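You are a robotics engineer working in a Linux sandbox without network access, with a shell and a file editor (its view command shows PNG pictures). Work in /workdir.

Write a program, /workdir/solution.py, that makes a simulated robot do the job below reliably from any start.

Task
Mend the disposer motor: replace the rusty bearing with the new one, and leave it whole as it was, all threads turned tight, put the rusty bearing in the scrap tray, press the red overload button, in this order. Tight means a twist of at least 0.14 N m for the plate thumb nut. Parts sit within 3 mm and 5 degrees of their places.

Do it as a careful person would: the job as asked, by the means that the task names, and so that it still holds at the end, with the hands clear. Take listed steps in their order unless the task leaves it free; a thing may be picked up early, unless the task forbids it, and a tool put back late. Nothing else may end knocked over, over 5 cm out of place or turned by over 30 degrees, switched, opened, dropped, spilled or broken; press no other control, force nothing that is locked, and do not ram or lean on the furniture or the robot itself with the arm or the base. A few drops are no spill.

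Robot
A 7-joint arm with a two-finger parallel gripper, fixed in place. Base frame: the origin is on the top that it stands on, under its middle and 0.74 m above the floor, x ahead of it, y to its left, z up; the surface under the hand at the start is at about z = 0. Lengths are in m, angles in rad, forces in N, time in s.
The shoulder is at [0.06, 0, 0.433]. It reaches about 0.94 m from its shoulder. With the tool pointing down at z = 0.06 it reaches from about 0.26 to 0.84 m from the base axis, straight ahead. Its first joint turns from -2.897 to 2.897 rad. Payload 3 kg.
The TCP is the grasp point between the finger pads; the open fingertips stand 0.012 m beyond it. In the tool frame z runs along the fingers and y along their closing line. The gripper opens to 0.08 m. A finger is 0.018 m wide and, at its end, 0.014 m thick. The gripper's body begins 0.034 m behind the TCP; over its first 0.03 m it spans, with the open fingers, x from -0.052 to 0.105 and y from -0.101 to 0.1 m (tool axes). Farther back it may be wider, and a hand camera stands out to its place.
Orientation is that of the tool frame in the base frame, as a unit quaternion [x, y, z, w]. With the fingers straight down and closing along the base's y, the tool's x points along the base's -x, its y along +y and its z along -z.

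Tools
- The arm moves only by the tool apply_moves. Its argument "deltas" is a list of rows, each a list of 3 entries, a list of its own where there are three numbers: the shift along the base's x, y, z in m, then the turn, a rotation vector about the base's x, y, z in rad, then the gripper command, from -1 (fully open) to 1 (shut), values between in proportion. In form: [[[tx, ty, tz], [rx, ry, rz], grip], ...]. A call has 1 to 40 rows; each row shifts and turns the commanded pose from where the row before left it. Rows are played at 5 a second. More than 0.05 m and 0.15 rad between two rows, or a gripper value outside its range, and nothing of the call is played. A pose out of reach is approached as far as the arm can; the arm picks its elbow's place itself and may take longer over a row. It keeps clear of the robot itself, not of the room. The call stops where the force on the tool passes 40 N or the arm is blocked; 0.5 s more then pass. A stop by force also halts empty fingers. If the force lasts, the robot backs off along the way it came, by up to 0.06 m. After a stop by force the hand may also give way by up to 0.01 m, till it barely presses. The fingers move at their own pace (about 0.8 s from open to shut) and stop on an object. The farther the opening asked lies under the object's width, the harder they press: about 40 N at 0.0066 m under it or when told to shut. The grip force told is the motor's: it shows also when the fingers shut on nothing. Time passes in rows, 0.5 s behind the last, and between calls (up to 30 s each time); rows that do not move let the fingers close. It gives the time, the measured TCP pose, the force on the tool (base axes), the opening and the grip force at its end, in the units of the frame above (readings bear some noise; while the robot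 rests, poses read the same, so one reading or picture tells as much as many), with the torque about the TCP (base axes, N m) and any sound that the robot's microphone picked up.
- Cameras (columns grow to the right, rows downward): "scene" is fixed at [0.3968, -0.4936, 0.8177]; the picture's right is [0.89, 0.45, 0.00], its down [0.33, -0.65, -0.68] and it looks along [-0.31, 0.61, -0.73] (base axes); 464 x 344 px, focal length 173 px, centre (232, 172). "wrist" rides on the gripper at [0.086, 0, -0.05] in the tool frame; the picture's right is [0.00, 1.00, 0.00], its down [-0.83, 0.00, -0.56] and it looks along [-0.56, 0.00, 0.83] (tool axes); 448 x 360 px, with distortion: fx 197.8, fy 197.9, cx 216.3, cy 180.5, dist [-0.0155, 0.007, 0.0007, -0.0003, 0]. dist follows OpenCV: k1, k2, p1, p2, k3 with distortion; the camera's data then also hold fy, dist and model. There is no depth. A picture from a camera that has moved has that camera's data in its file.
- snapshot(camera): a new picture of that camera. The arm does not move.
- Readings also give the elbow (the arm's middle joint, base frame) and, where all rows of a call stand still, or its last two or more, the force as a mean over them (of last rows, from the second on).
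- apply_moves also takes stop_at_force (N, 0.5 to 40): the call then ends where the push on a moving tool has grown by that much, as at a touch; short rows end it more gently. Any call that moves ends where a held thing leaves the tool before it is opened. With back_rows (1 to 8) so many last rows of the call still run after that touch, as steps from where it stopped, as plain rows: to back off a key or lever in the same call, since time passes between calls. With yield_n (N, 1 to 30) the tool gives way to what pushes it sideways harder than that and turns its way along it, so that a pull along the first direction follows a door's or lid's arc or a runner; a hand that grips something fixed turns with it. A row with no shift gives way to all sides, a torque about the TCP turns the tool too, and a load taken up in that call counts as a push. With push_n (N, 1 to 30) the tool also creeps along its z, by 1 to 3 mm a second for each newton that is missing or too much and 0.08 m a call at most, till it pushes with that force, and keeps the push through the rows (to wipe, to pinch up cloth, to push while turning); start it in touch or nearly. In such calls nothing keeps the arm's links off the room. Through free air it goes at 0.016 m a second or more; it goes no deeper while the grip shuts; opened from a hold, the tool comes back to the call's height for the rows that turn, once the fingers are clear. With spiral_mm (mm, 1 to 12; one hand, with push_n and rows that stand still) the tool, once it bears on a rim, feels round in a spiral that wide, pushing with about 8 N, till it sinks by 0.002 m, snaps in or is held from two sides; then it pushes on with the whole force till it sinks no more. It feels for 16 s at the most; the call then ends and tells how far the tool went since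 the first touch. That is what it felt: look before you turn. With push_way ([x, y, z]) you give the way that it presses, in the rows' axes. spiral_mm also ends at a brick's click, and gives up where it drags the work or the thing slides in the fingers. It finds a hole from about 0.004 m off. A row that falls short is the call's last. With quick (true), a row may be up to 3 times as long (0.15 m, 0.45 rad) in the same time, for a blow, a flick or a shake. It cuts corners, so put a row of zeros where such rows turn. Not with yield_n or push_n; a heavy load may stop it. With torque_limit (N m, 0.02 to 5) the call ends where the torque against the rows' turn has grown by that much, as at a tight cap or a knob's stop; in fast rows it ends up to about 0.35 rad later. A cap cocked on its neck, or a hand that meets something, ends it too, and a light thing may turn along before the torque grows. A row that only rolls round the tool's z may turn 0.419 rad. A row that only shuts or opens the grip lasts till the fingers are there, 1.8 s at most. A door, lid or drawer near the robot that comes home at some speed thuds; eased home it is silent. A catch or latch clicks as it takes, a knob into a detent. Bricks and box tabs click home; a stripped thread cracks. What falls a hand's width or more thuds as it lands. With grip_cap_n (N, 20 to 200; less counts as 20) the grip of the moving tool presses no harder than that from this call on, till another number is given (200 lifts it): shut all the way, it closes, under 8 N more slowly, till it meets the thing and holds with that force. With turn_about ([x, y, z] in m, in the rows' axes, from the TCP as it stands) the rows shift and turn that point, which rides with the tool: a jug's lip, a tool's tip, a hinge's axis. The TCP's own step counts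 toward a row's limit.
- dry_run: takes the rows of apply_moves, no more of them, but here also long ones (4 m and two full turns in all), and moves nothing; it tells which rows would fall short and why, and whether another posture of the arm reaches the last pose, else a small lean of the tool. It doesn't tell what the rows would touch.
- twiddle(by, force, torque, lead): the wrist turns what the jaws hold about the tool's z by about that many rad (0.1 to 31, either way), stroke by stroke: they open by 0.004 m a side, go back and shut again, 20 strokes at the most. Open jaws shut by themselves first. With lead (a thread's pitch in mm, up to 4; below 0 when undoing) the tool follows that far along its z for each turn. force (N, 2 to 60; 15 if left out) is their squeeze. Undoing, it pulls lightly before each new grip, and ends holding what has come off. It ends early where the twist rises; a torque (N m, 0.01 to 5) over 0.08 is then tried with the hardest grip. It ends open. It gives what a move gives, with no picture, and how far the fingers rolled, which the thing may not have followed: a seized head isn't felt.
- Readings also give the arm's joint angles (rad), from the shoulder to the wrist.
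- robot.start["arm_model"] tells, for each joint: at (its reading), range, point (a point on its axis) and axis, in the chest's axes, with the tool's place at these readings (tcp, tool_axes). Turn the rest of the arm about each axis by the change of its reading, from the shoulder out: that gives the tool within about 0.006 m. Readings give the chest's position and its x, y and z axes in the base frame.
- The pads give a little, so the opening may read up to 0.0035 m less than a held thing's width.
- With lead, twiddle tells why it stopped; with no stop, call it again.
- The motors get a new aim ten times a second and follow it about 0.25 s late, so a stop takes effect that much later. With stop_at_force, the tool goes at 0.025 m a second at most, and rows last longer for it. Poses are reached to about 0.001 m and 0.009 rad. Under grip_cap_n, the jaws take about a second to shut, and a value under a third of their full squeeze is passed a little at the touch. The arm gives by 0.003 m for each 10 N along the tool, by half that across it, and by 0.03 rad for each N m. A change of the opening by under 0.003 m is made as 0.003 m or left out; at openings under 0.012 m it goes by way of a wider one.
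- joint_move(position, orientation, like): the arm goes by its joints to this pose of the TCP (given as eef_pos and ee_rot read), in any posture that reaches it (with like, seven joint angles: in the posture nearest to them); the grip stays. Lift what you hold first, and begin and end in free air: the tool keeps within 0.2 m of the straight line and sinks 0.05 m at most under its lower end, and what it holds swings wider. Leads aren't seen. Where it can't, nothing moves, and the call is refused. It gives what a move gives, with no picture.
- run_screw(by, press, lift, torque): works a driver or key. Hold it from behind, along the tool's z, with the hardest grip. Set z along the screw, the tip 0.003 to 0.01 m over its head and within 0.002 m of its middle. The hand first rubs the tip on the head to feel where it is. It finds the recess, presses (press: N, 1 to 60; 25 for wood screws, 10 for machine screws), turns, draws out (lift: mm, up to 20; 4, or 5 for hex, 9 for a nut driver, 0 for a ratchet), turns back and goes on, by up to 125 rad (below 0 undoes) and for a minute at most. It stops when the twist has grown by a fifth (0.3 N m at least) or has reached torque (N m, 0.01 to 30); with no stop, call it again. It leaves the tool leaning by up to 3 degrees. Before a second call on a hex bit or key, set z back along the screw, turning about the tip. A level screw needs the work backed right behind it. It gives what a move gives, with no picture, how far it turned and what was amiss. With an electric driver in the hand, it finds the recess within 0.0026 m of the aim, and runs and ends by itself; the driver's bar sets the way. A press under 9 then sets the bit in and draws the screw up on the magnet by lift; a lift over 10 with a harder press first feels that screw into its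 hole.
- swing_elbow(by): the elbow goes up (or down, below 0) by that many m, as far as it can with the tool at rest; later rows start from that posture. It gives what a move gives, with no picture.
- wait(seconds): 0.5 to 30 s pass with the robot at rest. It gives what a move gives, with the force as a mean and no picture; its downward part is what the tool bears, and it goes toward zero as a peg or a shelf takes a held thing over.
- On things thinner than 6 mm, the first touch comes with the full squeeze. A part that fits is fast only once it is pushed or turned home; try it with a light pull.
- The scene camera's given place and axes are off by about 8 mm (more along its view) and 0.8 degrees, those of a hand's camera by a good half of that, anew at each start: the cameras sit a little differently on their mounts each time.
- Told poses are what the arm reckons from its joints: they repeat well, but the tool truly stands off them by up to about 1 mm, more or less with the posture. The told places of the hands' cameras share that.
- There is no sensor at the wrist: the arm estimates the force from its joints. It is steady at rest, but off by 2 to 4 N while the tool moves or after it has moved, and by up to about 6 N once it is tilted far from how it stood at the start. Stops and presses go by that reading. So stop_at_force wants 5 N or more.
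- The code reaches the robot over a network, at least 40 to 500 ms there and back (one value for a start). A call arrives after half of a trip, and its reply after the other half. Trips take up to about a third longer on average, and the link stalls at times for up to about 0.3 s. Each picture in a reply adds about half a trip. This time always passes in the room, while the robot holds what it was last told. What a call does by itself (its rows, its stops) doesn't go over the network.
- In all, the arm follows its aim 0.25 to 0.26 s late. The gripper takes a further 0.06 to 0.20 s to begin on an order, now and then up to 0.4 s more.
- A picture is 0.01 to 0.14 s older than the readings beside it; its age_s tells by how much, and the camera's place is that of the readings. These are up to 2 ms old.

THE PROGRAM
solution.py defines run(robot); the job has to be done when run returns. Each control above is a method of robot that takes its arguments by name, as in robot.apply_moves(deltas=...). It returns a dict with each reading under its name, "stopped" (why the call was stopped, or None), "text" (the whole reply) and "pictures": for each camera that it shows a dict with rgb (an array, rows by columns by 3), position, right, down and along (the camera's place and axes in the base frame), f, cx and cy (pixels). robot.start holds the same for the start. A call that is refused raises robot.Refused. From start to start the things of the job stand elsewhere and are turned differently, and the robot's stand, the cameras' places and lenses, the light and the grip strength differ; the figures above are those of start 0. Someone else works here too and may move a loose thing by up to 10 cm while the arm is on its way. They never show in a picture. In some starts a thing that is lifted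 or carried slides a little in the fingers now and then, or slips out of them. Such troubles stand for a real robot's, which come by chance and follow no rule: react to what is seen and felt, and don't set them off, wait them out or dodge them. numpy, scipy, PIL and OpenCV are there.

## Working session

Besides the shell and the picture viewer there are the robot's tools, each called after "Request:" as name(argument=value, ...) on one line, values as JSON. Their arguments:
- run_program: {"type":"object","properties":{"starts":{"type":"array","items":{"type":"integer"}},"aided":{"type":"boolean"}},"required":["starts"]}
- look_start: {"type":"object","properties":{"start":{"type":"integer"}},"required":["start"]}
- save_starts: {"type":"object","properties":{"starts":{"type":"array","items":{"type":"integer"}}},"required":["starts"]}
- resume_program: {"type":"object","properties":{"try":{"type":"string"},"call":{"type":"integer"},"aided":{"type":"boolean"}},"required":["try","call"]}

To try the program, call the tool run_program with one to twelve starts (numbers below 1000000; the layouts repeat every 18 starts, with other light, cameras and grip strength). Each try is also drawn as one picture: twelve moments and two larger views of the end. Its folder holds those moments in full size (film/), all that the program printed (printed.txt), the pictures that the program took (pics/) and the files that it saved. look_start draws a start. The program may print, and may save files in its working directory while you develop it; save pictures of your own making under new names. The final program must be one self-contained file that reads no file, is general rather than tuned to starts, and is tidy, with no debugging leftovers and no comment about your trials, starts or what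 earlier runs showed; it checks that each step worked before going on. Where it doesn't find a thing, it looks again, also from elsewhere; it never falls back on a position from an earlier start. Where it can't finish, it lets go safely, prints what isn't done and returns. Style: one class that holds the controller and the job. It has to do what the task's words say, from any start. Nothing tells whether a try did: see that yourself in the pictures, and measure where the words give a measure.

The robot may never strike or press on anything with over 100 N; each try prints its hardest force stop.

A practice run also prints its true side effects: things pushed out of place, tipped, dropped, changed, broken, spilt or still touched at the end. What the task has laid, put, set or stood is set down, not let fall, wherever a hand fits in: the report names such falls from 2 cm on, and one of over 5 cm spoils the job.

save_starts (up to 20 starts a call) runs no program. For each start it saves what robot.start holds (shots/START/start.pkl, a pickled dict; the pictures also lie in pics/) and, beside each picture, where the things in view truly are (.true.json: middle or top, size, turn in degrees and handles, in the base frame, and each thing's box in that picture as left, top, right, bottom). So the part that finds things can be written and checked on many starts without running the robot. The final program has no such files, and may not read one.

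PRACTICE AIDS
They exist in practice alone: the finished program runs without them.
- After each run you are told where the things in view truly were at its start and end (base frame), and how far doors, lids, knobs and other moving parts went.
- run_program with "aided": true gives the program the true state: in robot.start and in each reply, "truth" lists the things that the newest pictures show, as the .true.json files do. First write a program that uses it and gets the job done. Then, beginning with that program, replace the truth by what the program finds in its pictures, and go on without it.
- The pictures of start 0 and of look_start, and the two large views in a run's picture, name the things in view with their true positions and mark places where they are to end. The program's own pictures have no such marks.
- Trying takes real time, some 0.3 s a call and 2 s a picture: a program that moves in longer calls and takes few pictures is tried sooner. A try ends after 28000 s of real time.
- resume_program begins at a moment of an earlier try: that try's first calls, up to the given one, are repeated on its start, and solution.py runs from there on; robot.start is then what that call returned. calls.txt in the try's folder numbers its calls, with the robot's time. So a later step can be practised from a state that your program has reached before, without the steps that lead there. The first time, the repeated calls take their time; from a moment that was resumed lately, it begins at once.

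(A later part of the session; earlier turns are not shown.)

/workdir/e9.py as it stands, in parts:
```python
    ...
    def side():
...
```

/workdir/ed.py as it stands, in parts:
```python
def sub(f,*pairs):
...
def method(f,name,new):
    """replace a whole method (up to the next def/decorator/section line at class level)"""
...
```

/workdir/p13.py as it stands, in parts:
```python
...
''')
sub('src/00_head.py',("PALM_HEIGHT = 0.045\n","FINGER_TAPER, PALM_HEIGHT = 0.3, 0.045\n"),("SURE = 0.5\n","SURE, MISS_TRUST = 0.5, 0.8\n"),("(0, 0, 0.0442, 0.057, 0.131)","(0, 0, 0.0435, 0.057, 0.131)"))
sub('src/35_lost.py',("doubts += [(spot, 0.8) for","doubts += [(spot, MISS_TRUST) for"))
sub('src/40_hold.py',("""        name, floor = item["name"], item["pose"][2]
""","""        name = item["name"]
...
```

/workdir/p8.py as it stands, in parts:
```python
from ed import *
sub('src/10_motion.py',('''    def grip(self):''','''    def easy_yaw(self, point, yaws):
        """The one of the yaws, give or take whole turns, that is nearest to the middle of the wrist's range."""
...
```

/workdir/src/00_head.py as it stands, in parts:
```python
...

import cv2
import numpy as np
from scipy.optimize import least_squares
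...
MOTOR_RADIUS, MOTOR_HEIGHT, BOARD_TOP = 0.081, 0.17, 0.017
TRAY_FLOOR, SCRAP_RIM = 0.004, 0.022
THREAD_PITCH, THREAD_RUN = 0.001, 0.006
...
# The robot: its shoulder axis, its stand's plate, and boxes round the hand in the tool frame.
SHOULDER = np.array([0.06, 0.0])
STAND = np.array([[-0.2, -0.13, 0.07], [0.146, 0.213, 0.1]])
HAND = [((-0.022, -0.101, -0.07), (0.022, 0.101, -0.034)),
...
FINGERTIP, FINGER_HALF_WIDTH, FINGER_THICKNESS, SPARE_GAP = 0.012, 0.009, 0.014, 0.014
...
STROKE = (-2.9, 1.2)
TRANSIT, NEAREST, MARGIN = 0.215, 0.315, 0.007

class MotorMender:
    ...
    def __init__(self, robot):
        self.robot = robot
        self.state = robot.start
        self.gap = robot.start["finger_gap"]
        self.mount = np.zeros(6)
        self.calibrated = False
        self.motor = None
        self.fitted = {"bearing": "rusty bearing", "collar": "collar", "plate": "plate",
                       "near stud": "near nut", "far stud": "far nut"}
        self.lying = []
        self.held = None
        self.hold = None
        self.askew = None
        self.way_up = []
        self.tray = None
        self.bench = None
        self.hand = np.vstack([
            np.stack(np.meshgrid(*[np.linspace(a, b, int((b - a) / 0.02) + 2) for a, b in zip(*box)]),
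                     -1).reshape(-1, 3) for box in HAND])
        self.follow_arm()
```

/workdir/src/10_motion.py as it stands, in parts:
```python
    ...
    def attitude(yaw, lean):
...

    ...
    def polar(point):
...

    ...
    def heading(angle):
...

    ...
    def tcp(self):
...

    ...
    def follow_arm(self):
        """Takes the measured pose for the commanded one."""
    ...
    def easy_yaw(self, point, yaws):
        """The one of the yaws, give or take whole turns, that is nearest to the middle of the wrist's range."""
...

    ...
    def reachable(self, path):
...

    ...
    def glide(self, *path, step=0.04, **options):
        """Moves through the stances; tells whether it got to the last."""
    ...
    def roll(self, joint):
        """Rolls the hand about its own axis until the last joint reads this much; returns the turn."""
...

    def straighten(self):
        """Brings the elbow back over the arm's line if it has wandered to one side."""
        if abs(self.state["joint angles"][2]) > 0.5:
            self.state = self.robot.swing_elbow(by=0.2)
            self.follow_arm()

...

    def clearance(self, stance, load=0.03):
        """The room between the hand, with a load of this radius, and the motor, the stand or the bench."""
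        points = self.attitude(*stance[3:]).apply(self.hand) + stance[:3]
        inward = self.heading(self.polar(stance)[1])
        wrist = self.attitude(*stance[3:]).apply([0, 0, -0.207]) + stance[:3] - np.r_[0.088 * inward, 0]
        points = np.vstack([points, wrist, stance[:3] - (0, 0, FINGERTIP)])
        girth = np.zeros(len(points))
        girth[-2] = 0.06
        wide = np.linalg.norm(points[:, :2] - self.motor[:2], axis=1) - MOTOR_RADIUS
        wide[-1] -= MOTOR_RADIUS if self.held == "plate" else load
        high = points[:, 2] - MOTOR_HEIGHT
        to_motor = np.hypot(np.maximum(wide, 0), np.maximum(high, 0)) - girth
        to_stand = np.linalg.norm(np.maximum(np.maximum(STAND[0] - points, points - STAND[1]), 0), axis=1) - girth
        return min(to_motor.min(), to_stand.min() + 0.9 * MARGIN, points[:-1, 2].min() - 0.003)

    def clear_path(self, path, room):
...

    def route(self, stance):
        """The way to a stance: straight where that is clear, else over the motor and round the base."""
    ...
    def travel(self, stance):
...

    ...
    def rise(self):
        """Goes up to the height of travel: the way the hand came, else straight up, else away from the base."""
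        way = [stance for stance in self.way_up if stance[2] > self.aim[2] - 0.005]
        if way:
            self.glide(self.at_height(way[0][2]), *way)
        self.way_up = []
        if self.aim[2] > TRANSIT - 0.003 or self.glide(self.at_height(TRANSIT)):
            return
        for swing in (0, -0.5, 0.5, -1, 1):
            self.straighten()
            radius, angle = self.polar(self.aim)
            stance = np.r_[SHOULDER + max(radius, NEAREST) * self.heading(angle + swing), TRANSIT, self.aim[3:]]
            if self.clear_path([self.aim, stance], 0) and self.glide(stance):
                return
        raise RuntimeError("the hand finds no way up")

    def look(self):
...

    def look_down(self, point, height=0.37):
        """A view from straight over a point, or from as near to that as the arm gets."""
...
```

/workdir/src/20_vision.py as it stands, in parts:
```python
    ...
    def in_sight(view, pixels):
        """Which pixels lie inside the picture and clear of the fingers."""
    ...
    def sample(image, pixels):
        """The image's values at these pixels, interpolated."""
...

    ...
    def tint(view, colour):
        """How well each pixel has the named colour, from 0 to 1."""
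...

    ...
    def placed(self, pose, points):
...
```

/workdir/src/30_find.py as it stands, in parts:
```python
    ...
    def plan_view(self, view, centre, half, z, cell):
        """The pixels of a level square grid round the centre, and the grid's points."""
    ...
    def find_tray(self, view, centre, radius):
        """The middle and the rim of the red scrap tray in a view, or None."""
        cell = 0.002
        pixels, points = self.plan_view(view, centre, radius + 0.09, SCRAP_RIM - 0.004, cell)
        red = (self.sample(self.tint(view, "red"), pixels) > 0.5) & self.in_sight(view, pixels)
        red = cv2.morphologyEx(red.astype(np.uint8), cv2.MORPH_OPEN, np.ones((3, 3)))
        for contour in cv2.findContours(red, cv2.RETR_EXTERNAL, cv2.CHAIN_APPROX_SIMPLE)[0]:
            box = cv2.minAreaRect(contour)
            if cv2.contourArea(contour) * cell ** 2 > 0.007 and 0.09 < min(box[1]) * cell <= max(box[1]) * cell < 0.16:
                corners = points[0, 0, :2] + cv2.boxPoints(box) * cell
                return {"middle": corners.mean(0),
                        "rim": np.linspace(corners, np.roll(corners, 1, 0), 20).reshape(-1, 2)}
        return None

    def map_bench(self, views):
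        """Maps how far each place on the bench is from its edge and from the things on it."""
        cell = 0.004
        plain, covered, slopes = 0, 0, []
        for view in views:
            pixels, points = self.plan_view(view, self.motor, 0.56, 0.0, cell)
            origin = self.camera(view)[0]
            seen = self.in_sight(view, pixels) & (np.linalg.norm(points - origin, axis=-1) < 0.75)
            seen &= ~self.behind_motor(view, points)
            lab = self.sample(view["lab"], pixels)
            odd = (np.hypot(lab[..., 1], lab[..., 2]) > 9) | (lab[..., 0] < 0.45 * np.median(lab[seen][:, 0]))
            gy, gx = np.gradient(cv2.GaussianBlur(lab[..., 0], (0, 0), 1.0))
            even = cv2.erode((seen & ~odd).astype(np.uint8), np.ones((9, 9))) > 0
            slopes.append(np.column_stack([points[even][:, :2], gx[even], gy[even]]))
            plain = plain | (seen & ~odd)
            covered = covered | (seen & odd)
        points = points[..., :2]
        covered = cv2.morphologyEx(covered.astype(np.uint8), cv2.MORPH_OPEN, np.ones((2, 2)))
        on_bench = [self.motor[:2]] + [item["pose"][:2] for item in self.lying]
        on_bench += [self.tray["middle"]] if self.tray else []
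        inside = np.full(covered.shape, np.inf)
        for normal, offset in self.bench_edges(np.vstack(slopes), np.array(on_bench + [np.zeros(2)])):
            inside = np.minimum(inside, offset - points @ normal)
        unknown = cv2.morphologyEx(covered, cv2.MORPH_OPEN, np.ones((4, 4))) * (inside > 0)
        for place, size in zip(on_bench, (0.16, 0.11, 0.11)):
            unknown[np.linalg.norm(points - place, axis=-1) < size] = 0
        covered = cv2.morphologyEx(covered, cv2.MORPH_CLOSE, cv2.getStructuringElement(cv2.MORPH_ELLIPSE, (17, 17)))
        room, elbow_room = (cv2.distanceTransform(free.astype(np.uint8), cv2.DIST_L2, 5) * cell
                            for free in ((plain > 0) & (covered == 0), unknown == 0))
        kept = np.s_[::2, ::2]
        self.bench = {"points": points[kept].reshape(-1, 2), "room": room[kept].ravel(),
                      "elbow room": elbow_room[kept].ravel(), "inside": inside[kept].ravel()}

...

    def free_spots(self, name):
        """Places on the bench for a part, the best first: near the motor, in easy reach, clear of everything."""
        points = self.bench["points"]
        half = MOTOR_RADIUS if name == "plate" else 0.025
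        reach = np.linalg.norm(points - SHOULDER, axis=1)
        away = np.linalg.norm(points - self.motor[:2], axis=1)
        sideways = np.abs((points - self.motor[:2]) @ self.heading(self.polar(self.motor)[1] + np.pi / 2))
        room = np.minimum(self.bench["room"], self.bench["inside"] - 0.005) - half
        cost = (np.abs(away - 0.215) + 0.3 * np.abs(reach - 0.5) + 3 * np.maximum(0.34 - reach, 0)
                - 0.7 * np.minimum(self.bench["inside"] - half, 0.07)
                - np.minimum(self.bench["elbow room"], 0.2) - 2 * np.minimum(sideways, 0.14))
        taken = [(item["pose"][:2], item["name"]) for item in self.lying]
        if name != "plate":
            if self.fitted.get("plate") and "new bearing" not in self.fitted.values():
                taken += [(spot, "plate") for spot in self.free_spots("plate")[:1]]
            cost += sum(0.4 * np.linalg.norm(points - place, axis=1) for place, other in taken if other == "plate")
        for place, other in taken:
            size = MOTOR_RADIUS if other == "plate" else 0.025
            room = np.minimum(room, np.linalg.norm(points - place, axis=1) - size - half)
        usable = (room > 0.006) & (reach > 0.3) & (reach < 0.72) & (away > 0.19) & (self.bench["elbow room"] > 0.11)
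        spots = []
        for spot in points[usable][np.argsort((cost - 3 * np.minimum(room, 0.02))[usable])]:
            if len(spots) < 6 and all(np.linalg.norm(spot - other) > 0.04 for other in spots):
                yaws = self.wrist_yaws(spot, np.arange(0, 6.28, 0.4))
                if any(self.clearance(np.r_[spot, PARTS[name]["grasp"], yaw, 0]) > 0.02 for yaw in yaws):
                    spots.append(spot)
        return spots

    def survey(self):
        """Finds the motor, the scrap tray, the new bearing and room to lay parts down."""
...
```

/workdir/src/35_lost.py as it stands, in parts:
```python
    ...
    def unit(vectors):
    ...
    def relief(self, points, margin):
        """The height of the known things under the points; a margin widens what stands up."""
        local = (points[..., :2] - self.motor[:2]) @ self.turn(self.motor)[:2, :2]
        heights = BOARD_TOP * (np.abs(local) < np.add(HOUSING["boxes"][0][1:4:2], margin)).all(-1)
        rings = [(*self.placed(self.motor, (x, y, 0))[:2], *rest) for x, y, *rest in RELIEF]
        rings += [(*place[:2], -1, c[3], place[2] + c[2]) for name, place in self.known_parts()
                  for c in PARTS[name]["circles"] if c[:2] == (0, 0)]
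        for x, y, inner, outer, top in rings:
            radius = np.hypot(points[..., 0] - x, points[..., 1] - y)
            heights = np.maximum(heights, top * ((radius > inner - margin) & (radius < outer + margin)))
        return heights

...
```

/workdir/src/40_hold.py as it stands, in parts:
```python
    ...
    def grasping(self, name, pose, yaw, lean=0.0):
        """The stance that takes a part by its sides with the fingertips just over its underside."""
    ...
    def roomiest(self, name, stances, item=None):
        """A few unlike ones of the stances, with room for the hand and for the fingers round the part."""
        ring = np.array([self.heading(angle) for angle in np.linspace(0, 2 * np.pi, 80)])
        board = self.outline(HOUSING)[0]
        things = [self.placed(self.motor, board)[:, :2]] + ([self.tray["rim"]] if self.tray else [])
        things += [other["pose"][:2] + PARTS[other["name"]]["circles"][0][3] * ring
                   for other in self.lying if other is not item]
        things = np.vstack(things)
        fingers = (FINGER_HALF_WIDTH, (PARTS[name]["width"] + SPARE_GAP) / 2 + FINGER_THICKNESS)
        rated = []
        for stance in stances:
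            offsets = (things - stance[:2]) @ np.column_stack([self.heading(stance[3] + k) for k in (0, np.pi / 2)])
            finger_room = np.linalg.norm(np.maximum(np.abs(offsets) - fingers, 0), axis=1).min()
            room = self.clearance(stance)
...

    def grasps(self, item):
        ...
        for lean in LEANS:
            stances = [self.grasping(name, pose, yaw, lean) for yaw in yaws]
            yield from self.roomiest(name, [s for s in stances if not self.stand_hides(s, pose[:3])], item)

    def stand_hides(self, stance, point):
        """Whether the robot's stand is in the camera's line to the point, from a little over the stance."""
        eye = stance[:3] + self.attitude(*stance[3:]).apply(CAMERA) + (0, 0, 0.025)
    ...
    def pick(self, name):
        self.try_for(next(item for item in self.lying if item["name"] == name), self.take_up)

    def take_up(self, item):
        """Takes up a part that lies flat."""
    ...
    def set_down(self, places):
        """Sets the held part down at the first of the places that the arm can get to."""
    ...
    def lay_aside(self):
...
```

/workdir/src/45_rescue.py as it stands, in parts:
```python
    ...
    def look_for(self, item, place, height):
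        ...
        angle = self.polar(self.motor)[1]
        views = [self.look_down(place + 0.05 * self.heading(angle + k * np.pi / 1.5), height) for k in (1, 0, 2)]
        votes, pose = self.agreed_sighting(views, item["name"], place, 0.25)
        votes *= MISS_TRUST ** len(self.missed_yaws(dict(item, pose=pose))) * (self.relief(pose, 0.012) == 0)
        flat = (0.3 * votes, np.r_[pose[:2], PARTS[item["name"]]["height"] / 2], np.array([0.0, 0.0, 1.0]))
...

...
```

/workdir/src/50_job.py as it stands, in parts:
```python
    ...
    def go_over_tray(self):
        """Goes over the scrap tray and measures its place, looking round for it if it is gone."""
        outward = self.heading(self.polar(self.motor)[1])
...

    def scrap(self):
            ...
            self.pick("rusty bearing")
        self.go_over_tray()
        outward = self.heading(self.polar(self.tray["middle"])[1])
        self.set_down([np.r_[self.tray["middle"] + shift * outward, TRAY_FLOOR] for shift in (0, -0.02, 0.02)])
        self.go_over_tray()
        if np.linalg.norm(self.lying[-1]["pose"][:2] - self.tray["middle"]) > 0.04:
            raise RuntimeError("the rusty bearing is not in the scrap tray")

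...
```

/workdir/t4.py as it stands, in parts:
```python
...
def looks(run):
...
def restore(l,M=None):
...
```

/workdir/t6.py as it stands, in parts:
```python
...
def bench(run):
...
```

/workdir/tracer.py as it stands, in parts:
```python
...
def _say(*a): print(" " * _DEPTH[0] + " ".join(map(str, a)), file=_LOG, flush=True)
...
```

```bash
cd /workdir && grep -n "self.tray\b\|SCRAP_RIM\|find_tray\|straighten" src/*.py && python3 - <<'E'
from ed import *
sub('src/00_head.py',
 ('TRAY_FLOOR, SCRAP_RIM = 0.004, 0.022','TRAY_FLOOR, TRAY_RIMS = 0.004, {"red": 0.022, "blue": 0.011}'),
 ('SHOULDER = np.array([0.06, 0.0])\n','SHOULDER, SHOULDER_HEIGHT = np.array([0.06, 0.0]), 0.433\nWRIST_BACK, WRIST_ASIDE, WRIST_GIRTH = 0.207, 0.088, 0.06\n'),
 ('TRANSIT, NEAREST, MARGIN = 0.215, 0.315, 0.007','TRANSIT, HIGH, NEAREST, MARGIN = 0.215, 0.29, 0.315, 0.007'),
 ('        self.tray = None\n','        self.trays = {}\n') if 'self.tray = None' in open('src/00_head.py').read() else ('import cv2\n','import cv2\n'))
f='src/10_motion.py'
if 'self.tray = None' in open(f).read(): sub(f,('        self.tray = None\n','        self.trays = {}\n'))
method(f,'straighten','''    def raise_elbow(self):
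        self.state = self.robot.swing_elbow(by=0.2)
        self.follow_arm()

    def straighten(self):
        """Unwinds the shoulder if it has twisted so that the elbow swings out to one side."""
        if abs(self.state["joint angles"][2]) > 1.4:
            azimuth, yaw = self.polar(self.motor)[1], self.aim[3]
            self.raise_elbow()
            self.travel([*SHOULDER + 0.47 * self.heading(azimuth), HIGH, yaw, 0])
            self.state = self.robot.joint_move(position=self.tcp.tolist(), orientation=self.state["ee_rot"],
                                               like=[azimuth, 0, 0, 2.3, 0, 0.9, azimuth - yaw])
            self.follow_arm()
''')
method(f,'clearance','''    def wrist(self, stance):
        """Where the wrist is at a stance, with the elbow over the arm's line."""
        back = self.attitude(*stance[3:]).apply([0, 0, -1])
        inward = -np.r_[self.heading(self.polar(stance)[1]), 0]
        return stance[:3] + WRIST_BACK * back + WRIST_ASIDE * self.unit(inward - (inward @ back) * back)

    def cramped(self, path):
        """Whether the wrist comes so near the shoulder on the path that the elbow has to swing out."""
        wrists = np.array([self.wrist(stance) for start, end in zip(path, path[1:])
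                           for stance in np.linspace(start, end, 4)]) - (*SHOULDER, SHOULDER_HEIGHT)
        return np.linalg.norm(wrists, axis=1).min() < 0.21 or np.linalg.norm(wrists[:, :2], axis=1).min() < 0.178

    def clearance(self, stance, load=0.03):
        """The room between the hand, with a load of this radius, and the motor, the stand or the bench."""
        points = self.attitude(*stance[3:]).apply(self.hand) + stance[:3]
        points = np.vstack([points, self.wrist(stance), stance[:3] - (0, 0, FINGERTIP)])
        girth = np.zeros(len(points))
        girth[-2] = WRIST_GIRTH
        wide = np.linalg.norm(points[:, :2] - self.motor[:2], axis=1) - MOTOR_RADIUS
        wide[-1] -= MOTOR_RADIUS if self.held == "plate" else load
        high = points[:, 2] - MOTOR_HEIGHT
        to_motor = np.hypot(np.maximum(wide, 0), np.maximum(high, 0)) - girth
        to_stand = np.linalg.norm(np.maximum(np.maximum(STAND[0] - points, points - STAND[1]), 0), axis=1) - girth
        return min(to_motor.min(), to_stand.min() + 0.9 * MARGIN, points[:-1, 2].min() - 0.003)
''')
method(f,'go_down','''    def ways_down(self, stances, hover):
        """The stances with ways to just short of them, those that leave the elbow in line first."""
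        later = []
        for stance in stances:
            radius, angle = self.polar(stance)
            near = stance + (0, 0, hover, 0, 0)
            detours = [(height, swing) for swing in (0, -0.5, 0.5) for height in (0.16, 0.12, 0.09)]
            for height, swing in [(TRANSIT, 0)] + detours * int(radius < NEAREST):
                entry = SHOULDER + max(radius, NEAREST) * self.heading(angle + swing)
                way = [np.r_[entry, max(TRANSIT, near[2]), near[3:]],
                       np.r_[near[:2], max(height, near[2]), near[3:]], near]
                if self.cramped([*way, stance]):
                    later.append((stance, way))
                else:
                    yield stance, way
        yield from later

    def go_down(self, stances, hover, **options):
        """Goes to just short of the first of the stances that the arm can get to; returns that stance."""
        for stance, way in self.ways_down(stances, hover):
            if self.clear_path([*way, stance], MARGIN) and self.reachable([*self.route(way[0]), *way, stance]):
                self.travel(way[0])
                self.way_up = way[::-1]
                if self.reachable([*way[1:], stance]) and self.glide(*way[1:], **options):
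                    return stance
                self.rise()
        raise RuntimeError("the hand finds no way down to the place")
''')
sub(f,('''            self.straighten()
            radius, angle = self.polar(self.aim)''','''            self.raise_elbow()
            radius, angle = self.polar(self.aim)'''))
sub('src/40_hold.py',('''            stances = [self.grasping(name, pose, yaw, lean) for yaw in yaws]
            yield from self.roomiest(name, [s for s in stances if not self.stand_hides(s, pose[:3])], item)
''','''            stances = [self.grasping(name, pose, yaw, lean) for yaw in yaws]
            stances = [stance for stance in stances if not self.stand_hides(stance, pose[:3])]
            for cramped in (False, True):
                yield from self.roomiest(name, [s for s in stances if self.cramped([s, s]) == cramped], item)
'''),
('''[:, :2]] + ([self.tray["rim"]] if self.tray else [])''','''[:, :2]] + [tray["rim"] for tray in self.trays.values()]'''))
E
grep -n "def unit" -B2 -A3 src/*.py; grep -n "def tint" -A16 src/20_vision.py
```

```text
src/00_head.py:80:TRAY_FLOOR, SCRAP_RIM = 0.004, 0.022
src/00_head.py:120:        self.tray = None
src/10_motion.py:131:    def straighten(self):
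src/10_motion.py:212:            self.straighten()
src/30_find.py:202:    def find_tray(self, view, centre, radius):
src/30_find.py:205:        pixels, points = self.plan_view(view, centre, radius + 0.09, SCRAP_RIM - 0.004, cell)
src/30_find.py:235:        on_bench += [self.tray["middle"]] if self.tray else []
src/30_find.py:303:            self.tray = self.find_tray(view, self.motor, 0.5) or self.tray
src/40_hold.py:67:        things = [self.placed(self.motor, board)[:, :2]] + ([self.tray["rim"]] if self.tray else [])
src/45_rescue.py:147:        self.straighten()
src/50_job.py:158:        last = self.tray["middle"] if self.tray else self.motor[:2] + 0.24 * outward
src/50_job.py:163:            tray = self.find_tray(self.look(), place, 0.3)
src/50_job.py:165:                self.tray = tray
src/50_job.py:174:        outward = self.heading(self.polar(self.tray["middle"])[1])
src/50_job.py:175:        self.set_down([np.r_[self.tray["middle"] + shift * outward, TRAY_FLOOR] for shift in (0, -0.02, 0.02)])
src/50_job.py:177:        if np.linalg.norm(self.lying[-1]["pose"][:2] - self.tray["middle"]) > 0.04:
src/35_lost.py-2-
src/35_lost.py-3-    @staticmethod
src/35_lost.py:4:    def unit(vectors):
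src/35_lost.py-5-        return vectors / (np.linalg.norm(vectors, axis=-1, keepdims=True) + 1e-9)
src/35_lost.py-6-
src/35_lost.py-7-    def evidence(self, view, colour, blur):
70:    def tint(view, colour):
71-        """How well each pixel has the named colour, from 0 to 1."""
72-        hue, spread, least, most = COLOURS[colour]
73-        h, s, v = cv2.split(view["hsv"])
74-        off = np.abs((h - hue + 180) % 360 - 180)
75-        return (np.clip((spread - off) / 5 + 1, 0, 1) * np.clip(np.minimum(s - least, most - s) / 0.12 + 1, 0, 1)
76-                * np.clip(v / 0.05 - 1, 0, 1)).astype(np.float32)
77-
78-    # ------------------------------------------------------------------ outlines
79-
80-    @staticmethod
81-    def outline(shape):
82-        """Points along a shape's edges and the edges' directions, in the shape's frame."""
83-        points, tangents = [], []
84-        for x, y, z, radius in shape["circles"]:
85-            angle = np.linspace(0, 2 * np.pi, int(np.clip(radius * 3500, 28, 130)), endpoint=False)
86-            cos, sin = np.cos(angle), np.sin(angle)
```

```bash
cd /workdir && python3 - <<'E'
from ed import *
f='src/10_motion.py'
method(f,'straighten','''    def straighten(self):
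        """Unwinds the shoulder, where the arm finds a way to, if it has twisted so that the elbow swings out."""
        if self.calibrated and abs(self.state["joint angles"][2]) > 1.4:
            azimuth, yaw = self.polar(self.motor)[1], self.easy_yaw(self.motor, [self.aim[3]])
            self.raise_elbow()
            self.travel([*SHOULDER + 0.47 * self.heading(azimuth), HIGH, yaw, 0])
            with suppress(self.robot.Refused):
                self.state = self.robot.joint_move(position=self.tcp.tolist(), orientation=self.state["ee_rot"],
                                                   like=[azimuth, 0, 0, 2.3, 0, 0.9, azimuth - yaw])
            self.follow_arm()
''')
sub('src/00_head.py',('import cv2\n','from contextlib import suppress\n\nimport cv2\n'))
f='src/30_find.py'
method(f,'find_tray','''    def find_tray(self, views, colour, centre, radius):
        """Notes where the tray of this colour stands, from the view that shows most of it; tells whether any does."""
        cell, boxes = 0.002, []
        for view in views:
            pixels, points = self.plan_view(view, centre, radius + 0.09, TRAY_RIMS[colour] - 0.004, cell)
            mask = (self.sample(self.tint(view, colour), pixels) > 0.5) & self.in_sight(view, pixels)
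            mask = cv2.morphologyEx(mask.astype(np.uint8), cv2.MORPH_OPEN, np.ones((3, 3)))
            for contour in cv2.findContours(mask, cv2.RETR_EXTERNAL, cv2.CHAIN_APPROX_SIMPLE)[0]:
                box, area = cv2.minAreaRect(contour), cv2.contourArea(contour) * cell ** 2
                if area > 0.007 and 0.09 < min(box[1]) * cell <= max(box[1]) * cell < 0.16:
                    boxes.append((area, points[0, 0, :2] + cv2.boxPoints(box) * cell))
        if boxes:
            corners = max(boxes, key=lambda pair: pair[0])[1]
            self.trays[colour] = {"middle": corners.mean(0), "sides": corners[[1, 3]] - corners[0],
                                  "rim": np.linspace(corners, np.roll(corners, 1, 0), 20).reshape(-1, 2)}
        return bool(boxes)
''')
sub(f,('on_bench += [self.tray["middle"]] if self.tray else []','on_bench += [tray["middle"] for tray in self.trays.values()]'),
('''        for view in views:
            self.tray = self.find_tray(view, self.motor, 0.5) or self.tray
''','''        self.find_tray(views, "red", self.motor, 0.5)
'''),
('''    def free_spots(self, name):''','''    def elbow_room(self, point):
        """How far the point is from the things on the bench that have no part in the job."""
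        if not self.bench:
            return 0.0
        return self.bench["elbow room"][np.linalg.norm(self.bench["points"] - point[:2], axis=1).argmin()]

    def free_spots(self, name):'''))
f='src/50_job.py'
sub(f,('last = self.tray["middle"] if self.tray else','last = self.trays["red"]["middle"] if "red" in self.trays else'),
('''            tray = self.find_tray(self.look(), place, 0.3)
            if tray:
                self.tray = tray
                return
''','''            if self.find_tray([self.look()], "red", place, 0.3):
                return self.trays["red"]["middle"]
'''),
('"""Goes over the scrap tray and measures its place, looking round for it if it is gone."""','"""Goes over the scrap tray, looking round for it if it is gone; returns its middle."""'),
('''        self.go_over_tray()
        outward = self.heading(self.polar(self.tray["middle"])[1])
        self.set_down([np.r_[self.tray["middle"] + shift * outward, TRAY_FLOOR] for shift in (0, -0.02, 0.02)])
        self.go_over_tray()
        if np.linalg.norm(self.lying[-1]["pose"][:2] - self.tray["middle"]) > 0.04:
''','''        middle = self.go_over_tray()
        outward = self.heading(self.polar(middle)[1])
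        self.set_down([np.r_[middle + shift * outward, TRAY_FLOOR] for shift in (0, -0.02, 0.02)])
        if np.linalg.norm(self.lying[-1]["pose"][:2] - self.go_over_tray()) > 0.04:
'''))
sub('src/35_lost.py',('''        rings = [(*self.placed(self.motor, (x, y, 0))[:2], *rest)''','''        for colour, tray in self.trays.items():
            local = (points[..., :2] - tray["middle"]) @ self.unit(tray["sides"]).T
            outside = (np.abs(local) - np.linalg.norm(tray["sides"], axis=1) / 2).max(-1)
            heights = np.maximum(heights, TRAY_RIMS[colour] * (np.abs(outside + 0.001) < 0.0025 + margin))
        rings = [(*self.placed(self.motor, (x, y, 0))[:2], *rest)'''))
sub('src/40_hold.py',('''if item["name"] == name), self.take_up)
''','''if item["name"] == name), self.take_up)
        self.straighten()
'''))
sub('src/45_rescue.py',('''        views = [self.look_down(place + 0.05 * self.heading(angle + k * np.pi / 1.5), height) for k in (1, 0, 2)]
''','''        if self.elbow_room(place) < 0.12:
            height = HIGH
        views = [self.look_down(place + 0.05 * self.heading(angle + k * np.pi / 1.5), height) for k in (1, 0, 2)]
        for colour in TRAY_RIMS:
            self.find_tray(views, colour, place, 0.15)
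'''),('(self.relief(pose, 0.012) == 0)','(self.relief(pose, 0.006) == 0)'),
('''        self.rise()
        self.straighten()
        for _ in range(5):
''','''        self.rise()
        for _ in range(5):
            self.straighten()
'''))
E
sed -n '/def rescue_ways/,/return ways/p' src/45_rescue.py | tail -10; cat dev.py | head -40
```

```text
                                                   key=lambda pair: 0.003 * abs(pair[1]) - pair[0][0]):
            if merit < -0.03 or len(ways) > 11:
                break
            if all(abs(yaw - way[1][3]) > 0.25 or lean != way[1][4] for way in ways):
                stance = self.grasping(item["name"], tip - lift, yaw, lean)
                start = stance - np.r_[self.attitude(yaw, lean).apply([0, 0, 0.045]), 0, 0]
                start[2] = max(start[2], (TRANSIT - 0.01) * over_motor)
                if over_motor or self.clearance(stance, 0) > 0.003 and self.clearance(start) > MARGIN:
                    ways.append((start, stance, gap))
        return ways
import numpy as np, cv2, pickle, glob, time
from scipy.spatial.transform import Rotation
from mont import mont
np.set_printoptions(suppress=True,linewidth=200)
def source(): return ''.join(open(f).read() for f in sorted(glob.glob('/workdir/src/*.py')))
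NS={}
exec(compile(source(),'sol','exec'),NS)
globals().update({k:v for k,v in NS.items() if k.isupper()})
class Fake:
    def __init__(s,st): s.start=st
def make(st=None):
    return NS['MotorMender'](Fake(st or pickle.load(open('/workdir/shots/0/start.pkl','rb'))))
def draw(M,view,rgb,shape,pose,S=3,held=False,box=None,mount=None):
    im=cv2.resize(rgb[:,:,::-1],None,fx=S,fy=S,interpolation=cv2.INTER_CUBIC)
    _,px,_=M.edges(view,shape,pose,mount,held=held)
    for p in px: cv2.circle(im,tuple(np.round((p+.5)*S-.5).astype(int)),1,(0,255,0),-1)
    if box is not None:
        c=px.mean(0) if len(px) else np.array([216,180]); a=np.clip((c-box/2).astype(int),0,[448-box,360-box])*S; im=im[a[1]:a[1]+box*S,a[0]:a[0]+box*S]
    return im
```

```bash
cd /workdir && cat > t37.py <<'E'
from t4 import *
import sys
ims=[]
for run in sys.argv[1:]:
    L=looks(run); ns=sorted(L)
    cal=[n for n in ns if L[n]['mount'][3:].any()][0]
    pre=[n for n in ns if n<cal]
    M,_,_=restore(L[cal]); motor=M.motor; mount=M.mount; lying=M.lying
    V=[]
    for n in pre[-8:-5]:
        M,v,_=restore(L[n],M); V.append(v)
    M.motor=motor; M.mount=mount; M.lying=lying; M.fitted=L[cal]['fitted']
    M.find_tray(V,'red',M.motor,.5)
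    M.map_bench(V)
    print(run,M.find_tray(V,'blue',M.motor,.3),{k:(t['middle'].round(3),np.linalg.norm(t['sides'],axis=1).round(3)) for k,t in M.trays.items()})
    n=int(len(M.bench['points'])**.5)
    im=(np.clip(M.bench['elbow room'].reshape(n,n)/.2,0,1)*255).astype(np.uint8)
    im=cv2.cvtColor(cv2.resize(im,None,fx=3,fy=3,interpolation=0),cv2.COLOR_GRAY2BGR)
    P=lambda p:tuple(((np.array(p[:2])-M.bench['points'][0])/.008*3).astype(int))
    cv2.circle(im,P(M.motor),int(.081/.008*3),(0,0,255),1)
    I=pickle.load(open('things.pkl','rb'))[int(run.split('start')[1])%18]
    for k,t in I.items():
        if 'motor leaflet' in k:
            b=cv2.boxPoints((tuple(t['centre'][:2]),tuple(t['size'][:2]),t['yaw']))
            cv2.polylines(im,[np.array([P(p) for p in b])],True,(0,255,0),1)
    ims.append(im[::-1])
cv2.imwrite('v.png',np.hstack(ims))
E
python3 t37.py 026_start15 023_start7 028_start1
```

```text
026_start15 True {'red': (array([0.793, 0.152]), array([0.11 , 0.138])), 'blue': (array([0.3  , 0.119]), array([0.112, 0.131]))}
023_start7 True {'red': (array([0.778, 0.052]), array([0.113, 0.131])), 'blue': (array([0.282, 0.133]), array([0.132, 0.111]))}
028_start1 True {'red': (array([0.662, 0.113]), array([0.134, 0.112])), 'blue': (array([0.255, 0.088]), array([0.109, 0.132]))}
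```

View /workdir/v.png

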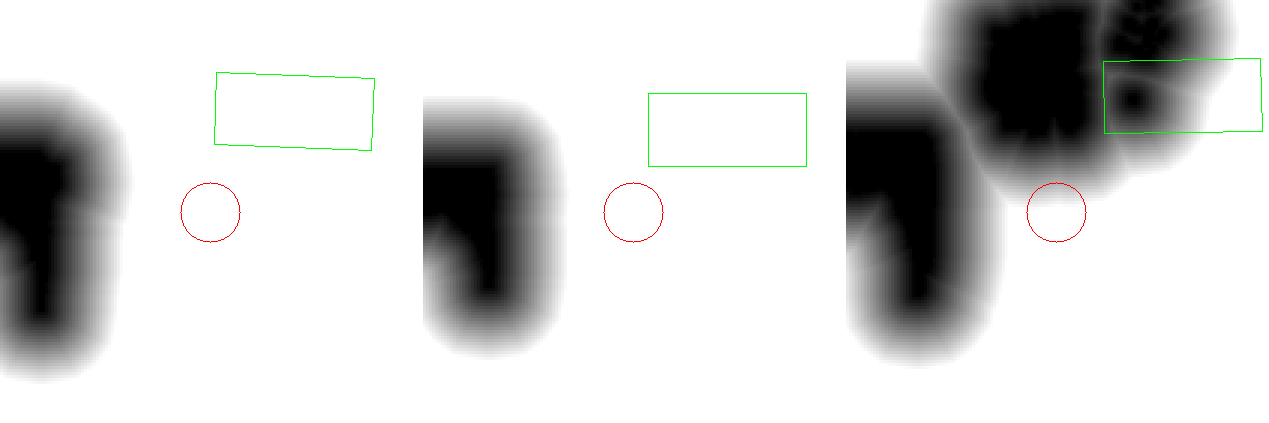

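```bash
cd /workdir && python3 - <<'E'
from ed import *
f='src/30_find.py'
sub(f,('''        inside = np.full(covered.shape, np.inf)
''','''        inside = walled = np.full(covered.shape, np.inf)
'''),('''            inside = np.minimum(inside, offset - points @ normal)
''','''            inside = np.minimum(inside, offset - points @ normal)
            if normal @ self.robot.start["pictures"]["scene"]["position"][:2] < offset:
                walled = np.minimum(walled, offset - points @ normal)
'''),('''                      "elbow room": elbow_room[kept].ravel(), "inside": inside[kept].ravel()}''',
'''                      "elbow room": elbow_room[kept].ravel(), "inside": inside[kept].ravel(),
                      "head room": np.minimum(elbow_room, walled)[kept].ravel()}'''))
method(f,'elbow_room','''    def head_room(self, point):
        """How far the point is from unknown things, and from the bench's edges that may have a wall behind them."""
        if not self.bench:
            return 0.0
        return self.bench["head room"][np.linalg.norm(self.bench["points"] - point[:2], axis=1).argmin()]
''')
sub('src/45_rescue.py',('self.elbow_room(place) < 0.12','self.head_room(place) < 0.12'),
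('''                if over_motor or self.clearance(stance, 0) > 0.003 and self.clearance(start) > MARGIN:
''','''                wrist = self.wrist(start)
                if lean and self.polar(wrist)[0] > NEAREST and self.head_room(wrist) < min(self.head_room(tip), 0.04):
                    continue
                if over_motor or self.clearance(stance, 0) > 0.003 and self.clearance(start) > MARGIN:
'''))
E
sed -i "s/M.bench\['elbow room'\]/M.bench['head room']/; s/fx=3,fy=3/fx=2,fy=2/; s/.008\*3/.008*2/g; s/cv2.imwrite('v.png',np.hstack(ims))/cv2.imwrite('v.png',np.vstack([np.hstack(ims[k:k+5]) for k in range(0,len(ims),5)]))/; s/M,_,_=restore(L\[cal\]);/M,_,_=restore(L[cal],make(pickle.load(open('shots\/%d\/start.pkl'%(int(run.split('start')[1])%18),'rb'))));/" t37.py; python3 t37.py 026_start15 023_start7 028_start1 027_start0 027_start2 027_start3 027_start5 027_start6 027_start8 028_start9 027_start10 027_start11 028_start12 028_start13 028_start17 | cut -c1-150
```

```text
026_start15 True {'red': (array([0.793, 0.152]), array([0.11 , 0.138])), 'blue': (array([0.3  , 0.119]), array([0.112, 0.131]))}
023_start7 True {'red': (array([0.778, 0.052]), array([0.113, 0.131])), 'blue': (array([0.282, 0.133]), array([0.132, 0.111]))}
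028_start1 True {'red': (array([0.662, 0.113]), array([0.134, 0.112])), 'blue': (array([0.255, 0.088]), array([0.109, 0.132]))}
027_start0 True {'red': (array([0.707, 0.218]), array([0.11 , 0.136])), 'blue': (array([0.244, 0.136]), array([0.132, 0.11 ]))}
027_start2 True {'red': (array([0.37 , 0.697]), array([0.111, 0.137])), 'blue': (array([0.058, 0.246]), array([0.113, 0.134]))}
027_start3 True {'red': (array([0.713, 0.229]), array([0.132, 0.11 ])), 'blue': (array([0.218, 0.143]), array([0.132, 0.11 ]))}
027_start5 True {'red': (array([0.42 , 0.624]), array([0.114, 0.134])), 'blue': (array([-0.063,  0.525]), array([0.152, 0.146]))}
027_start6 True {'red': (array([0.366, 0.692]), array([0.11 , 0.135])), 'blue': (array([0.048, 0.244]), array([0.115, 0.132]))}
027_start8 True {'red': (array([0.753, 0.209]), array([0.111, 0.134])), 'blue': (array([0.238, 0.108]), array([0.133, 0.111]))}
028_start9 True {'red': (array([ 0.626, -0.293]), array([0.138, 0.112])), 'blue': (array([0.3  , 0.057]), array([0.133, 0.113]))}
027_start10 True {'red': (array([0.629, 0.21 ]), array([0.132, 0.117])), 'blue': (array([0.203, 0.155]), array([0.133, 0.11 ]))}
027_start11 True {'red': (array([0.432, 0.621]), array([0.11 , 0.136])), 'blue': (array([-0.009,  0.279]), array([0.113, 0.136]))}
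028_start12 True {'red': (array([0.77 , 0.131]), array([0.113, 0.132])), 'blue': (array([0.202, 0.084]), array([0.135, 0.112]))}
028_start13 True {'red': (array([0.649, 0.169]), array([0.11 , 0.137])), 'blue': (array([0.195, 0.175]), array([0.11 , 0.135]))}
028_start17 True {'red': (array([0.744, 0.098]), array([0.111, 0.132])), 'blue': (array([0.296, 0.208]), array([0.111, 0.134]))}
```

View /workdir/v.png

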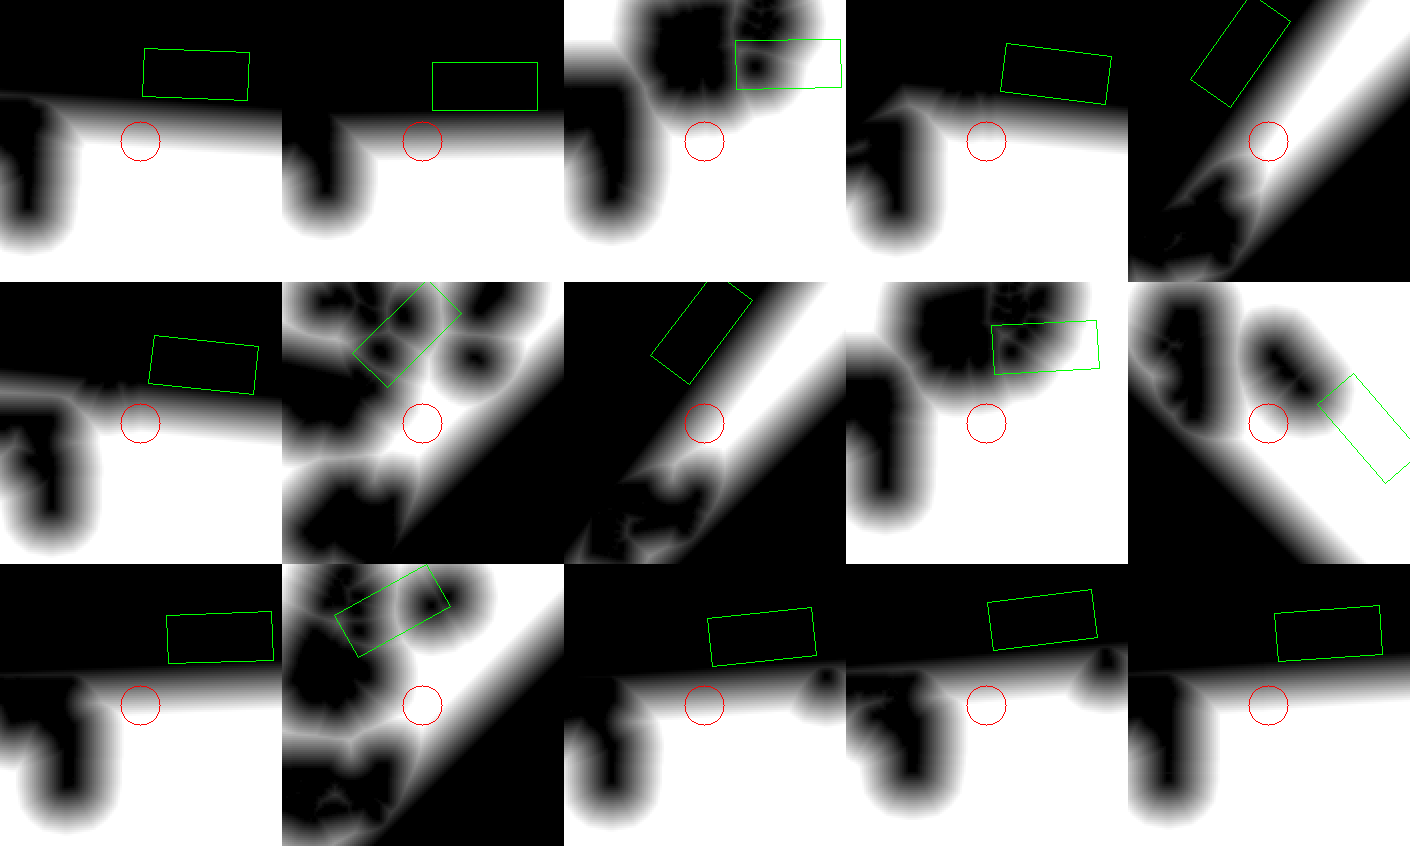

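```bash
cd /workdir && python3 - <<'E'
from ed import *
f='src/30_find.py'
sub(f,('''                box, area = cv2.minAreaRect(contour), cv2.contourArea(contour) * cell ** 2
                if area > 0.007 and 0.09 < min(box[1]) * cell <= max(box[1]) * cell < 0.16:
                    boxes.append((area, points[0, 0, :2] + cv2.boxPoints(box) * cell))
''','''                box = cv2.minAreaRect(contour)
                misfit = np.abs(np.sort(box[1]) * cell - TRAY_SIZE).max()
                if misfit < 0.025 and cv2.contourArea(contour) * cell ** 2 > 0.007:
                    boxes.append((misfit, points[0, 0, :2] + cv2.boxPoints(box) * cell))
'''),('corners = max(boxes,','corners = min(boxes,'),('from the view that shows most of it;','from the view that shows it best;'))
sub('src/00_head.py',('TRAY_FLOOR, TRAY_RIMS = 0.004, {"red": 0.022, "blue": 0.011}','TRAY_SIZE, TRAY_FLOOR, TRAY_RIMS = (0.11, 0.13), 0.004, {"red": 0.022, "blue": 0.011}'))
sub('src/45_rescue.py',('        if self.head_room(place) < 0.12:','        if self.head_room(place) < 0.12 and np.linalg.norm(place - self.motor[:2]) > MOTOR_RADIUS:'))
E
cat > e8.py <<'E'


def experiment(M):
    M.survey()
    M.pick("new bearing")
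    _say("R picked")
    M.lay_aside()
E
./build.sh dev e8.py
```

```text
1733 solution.py
```

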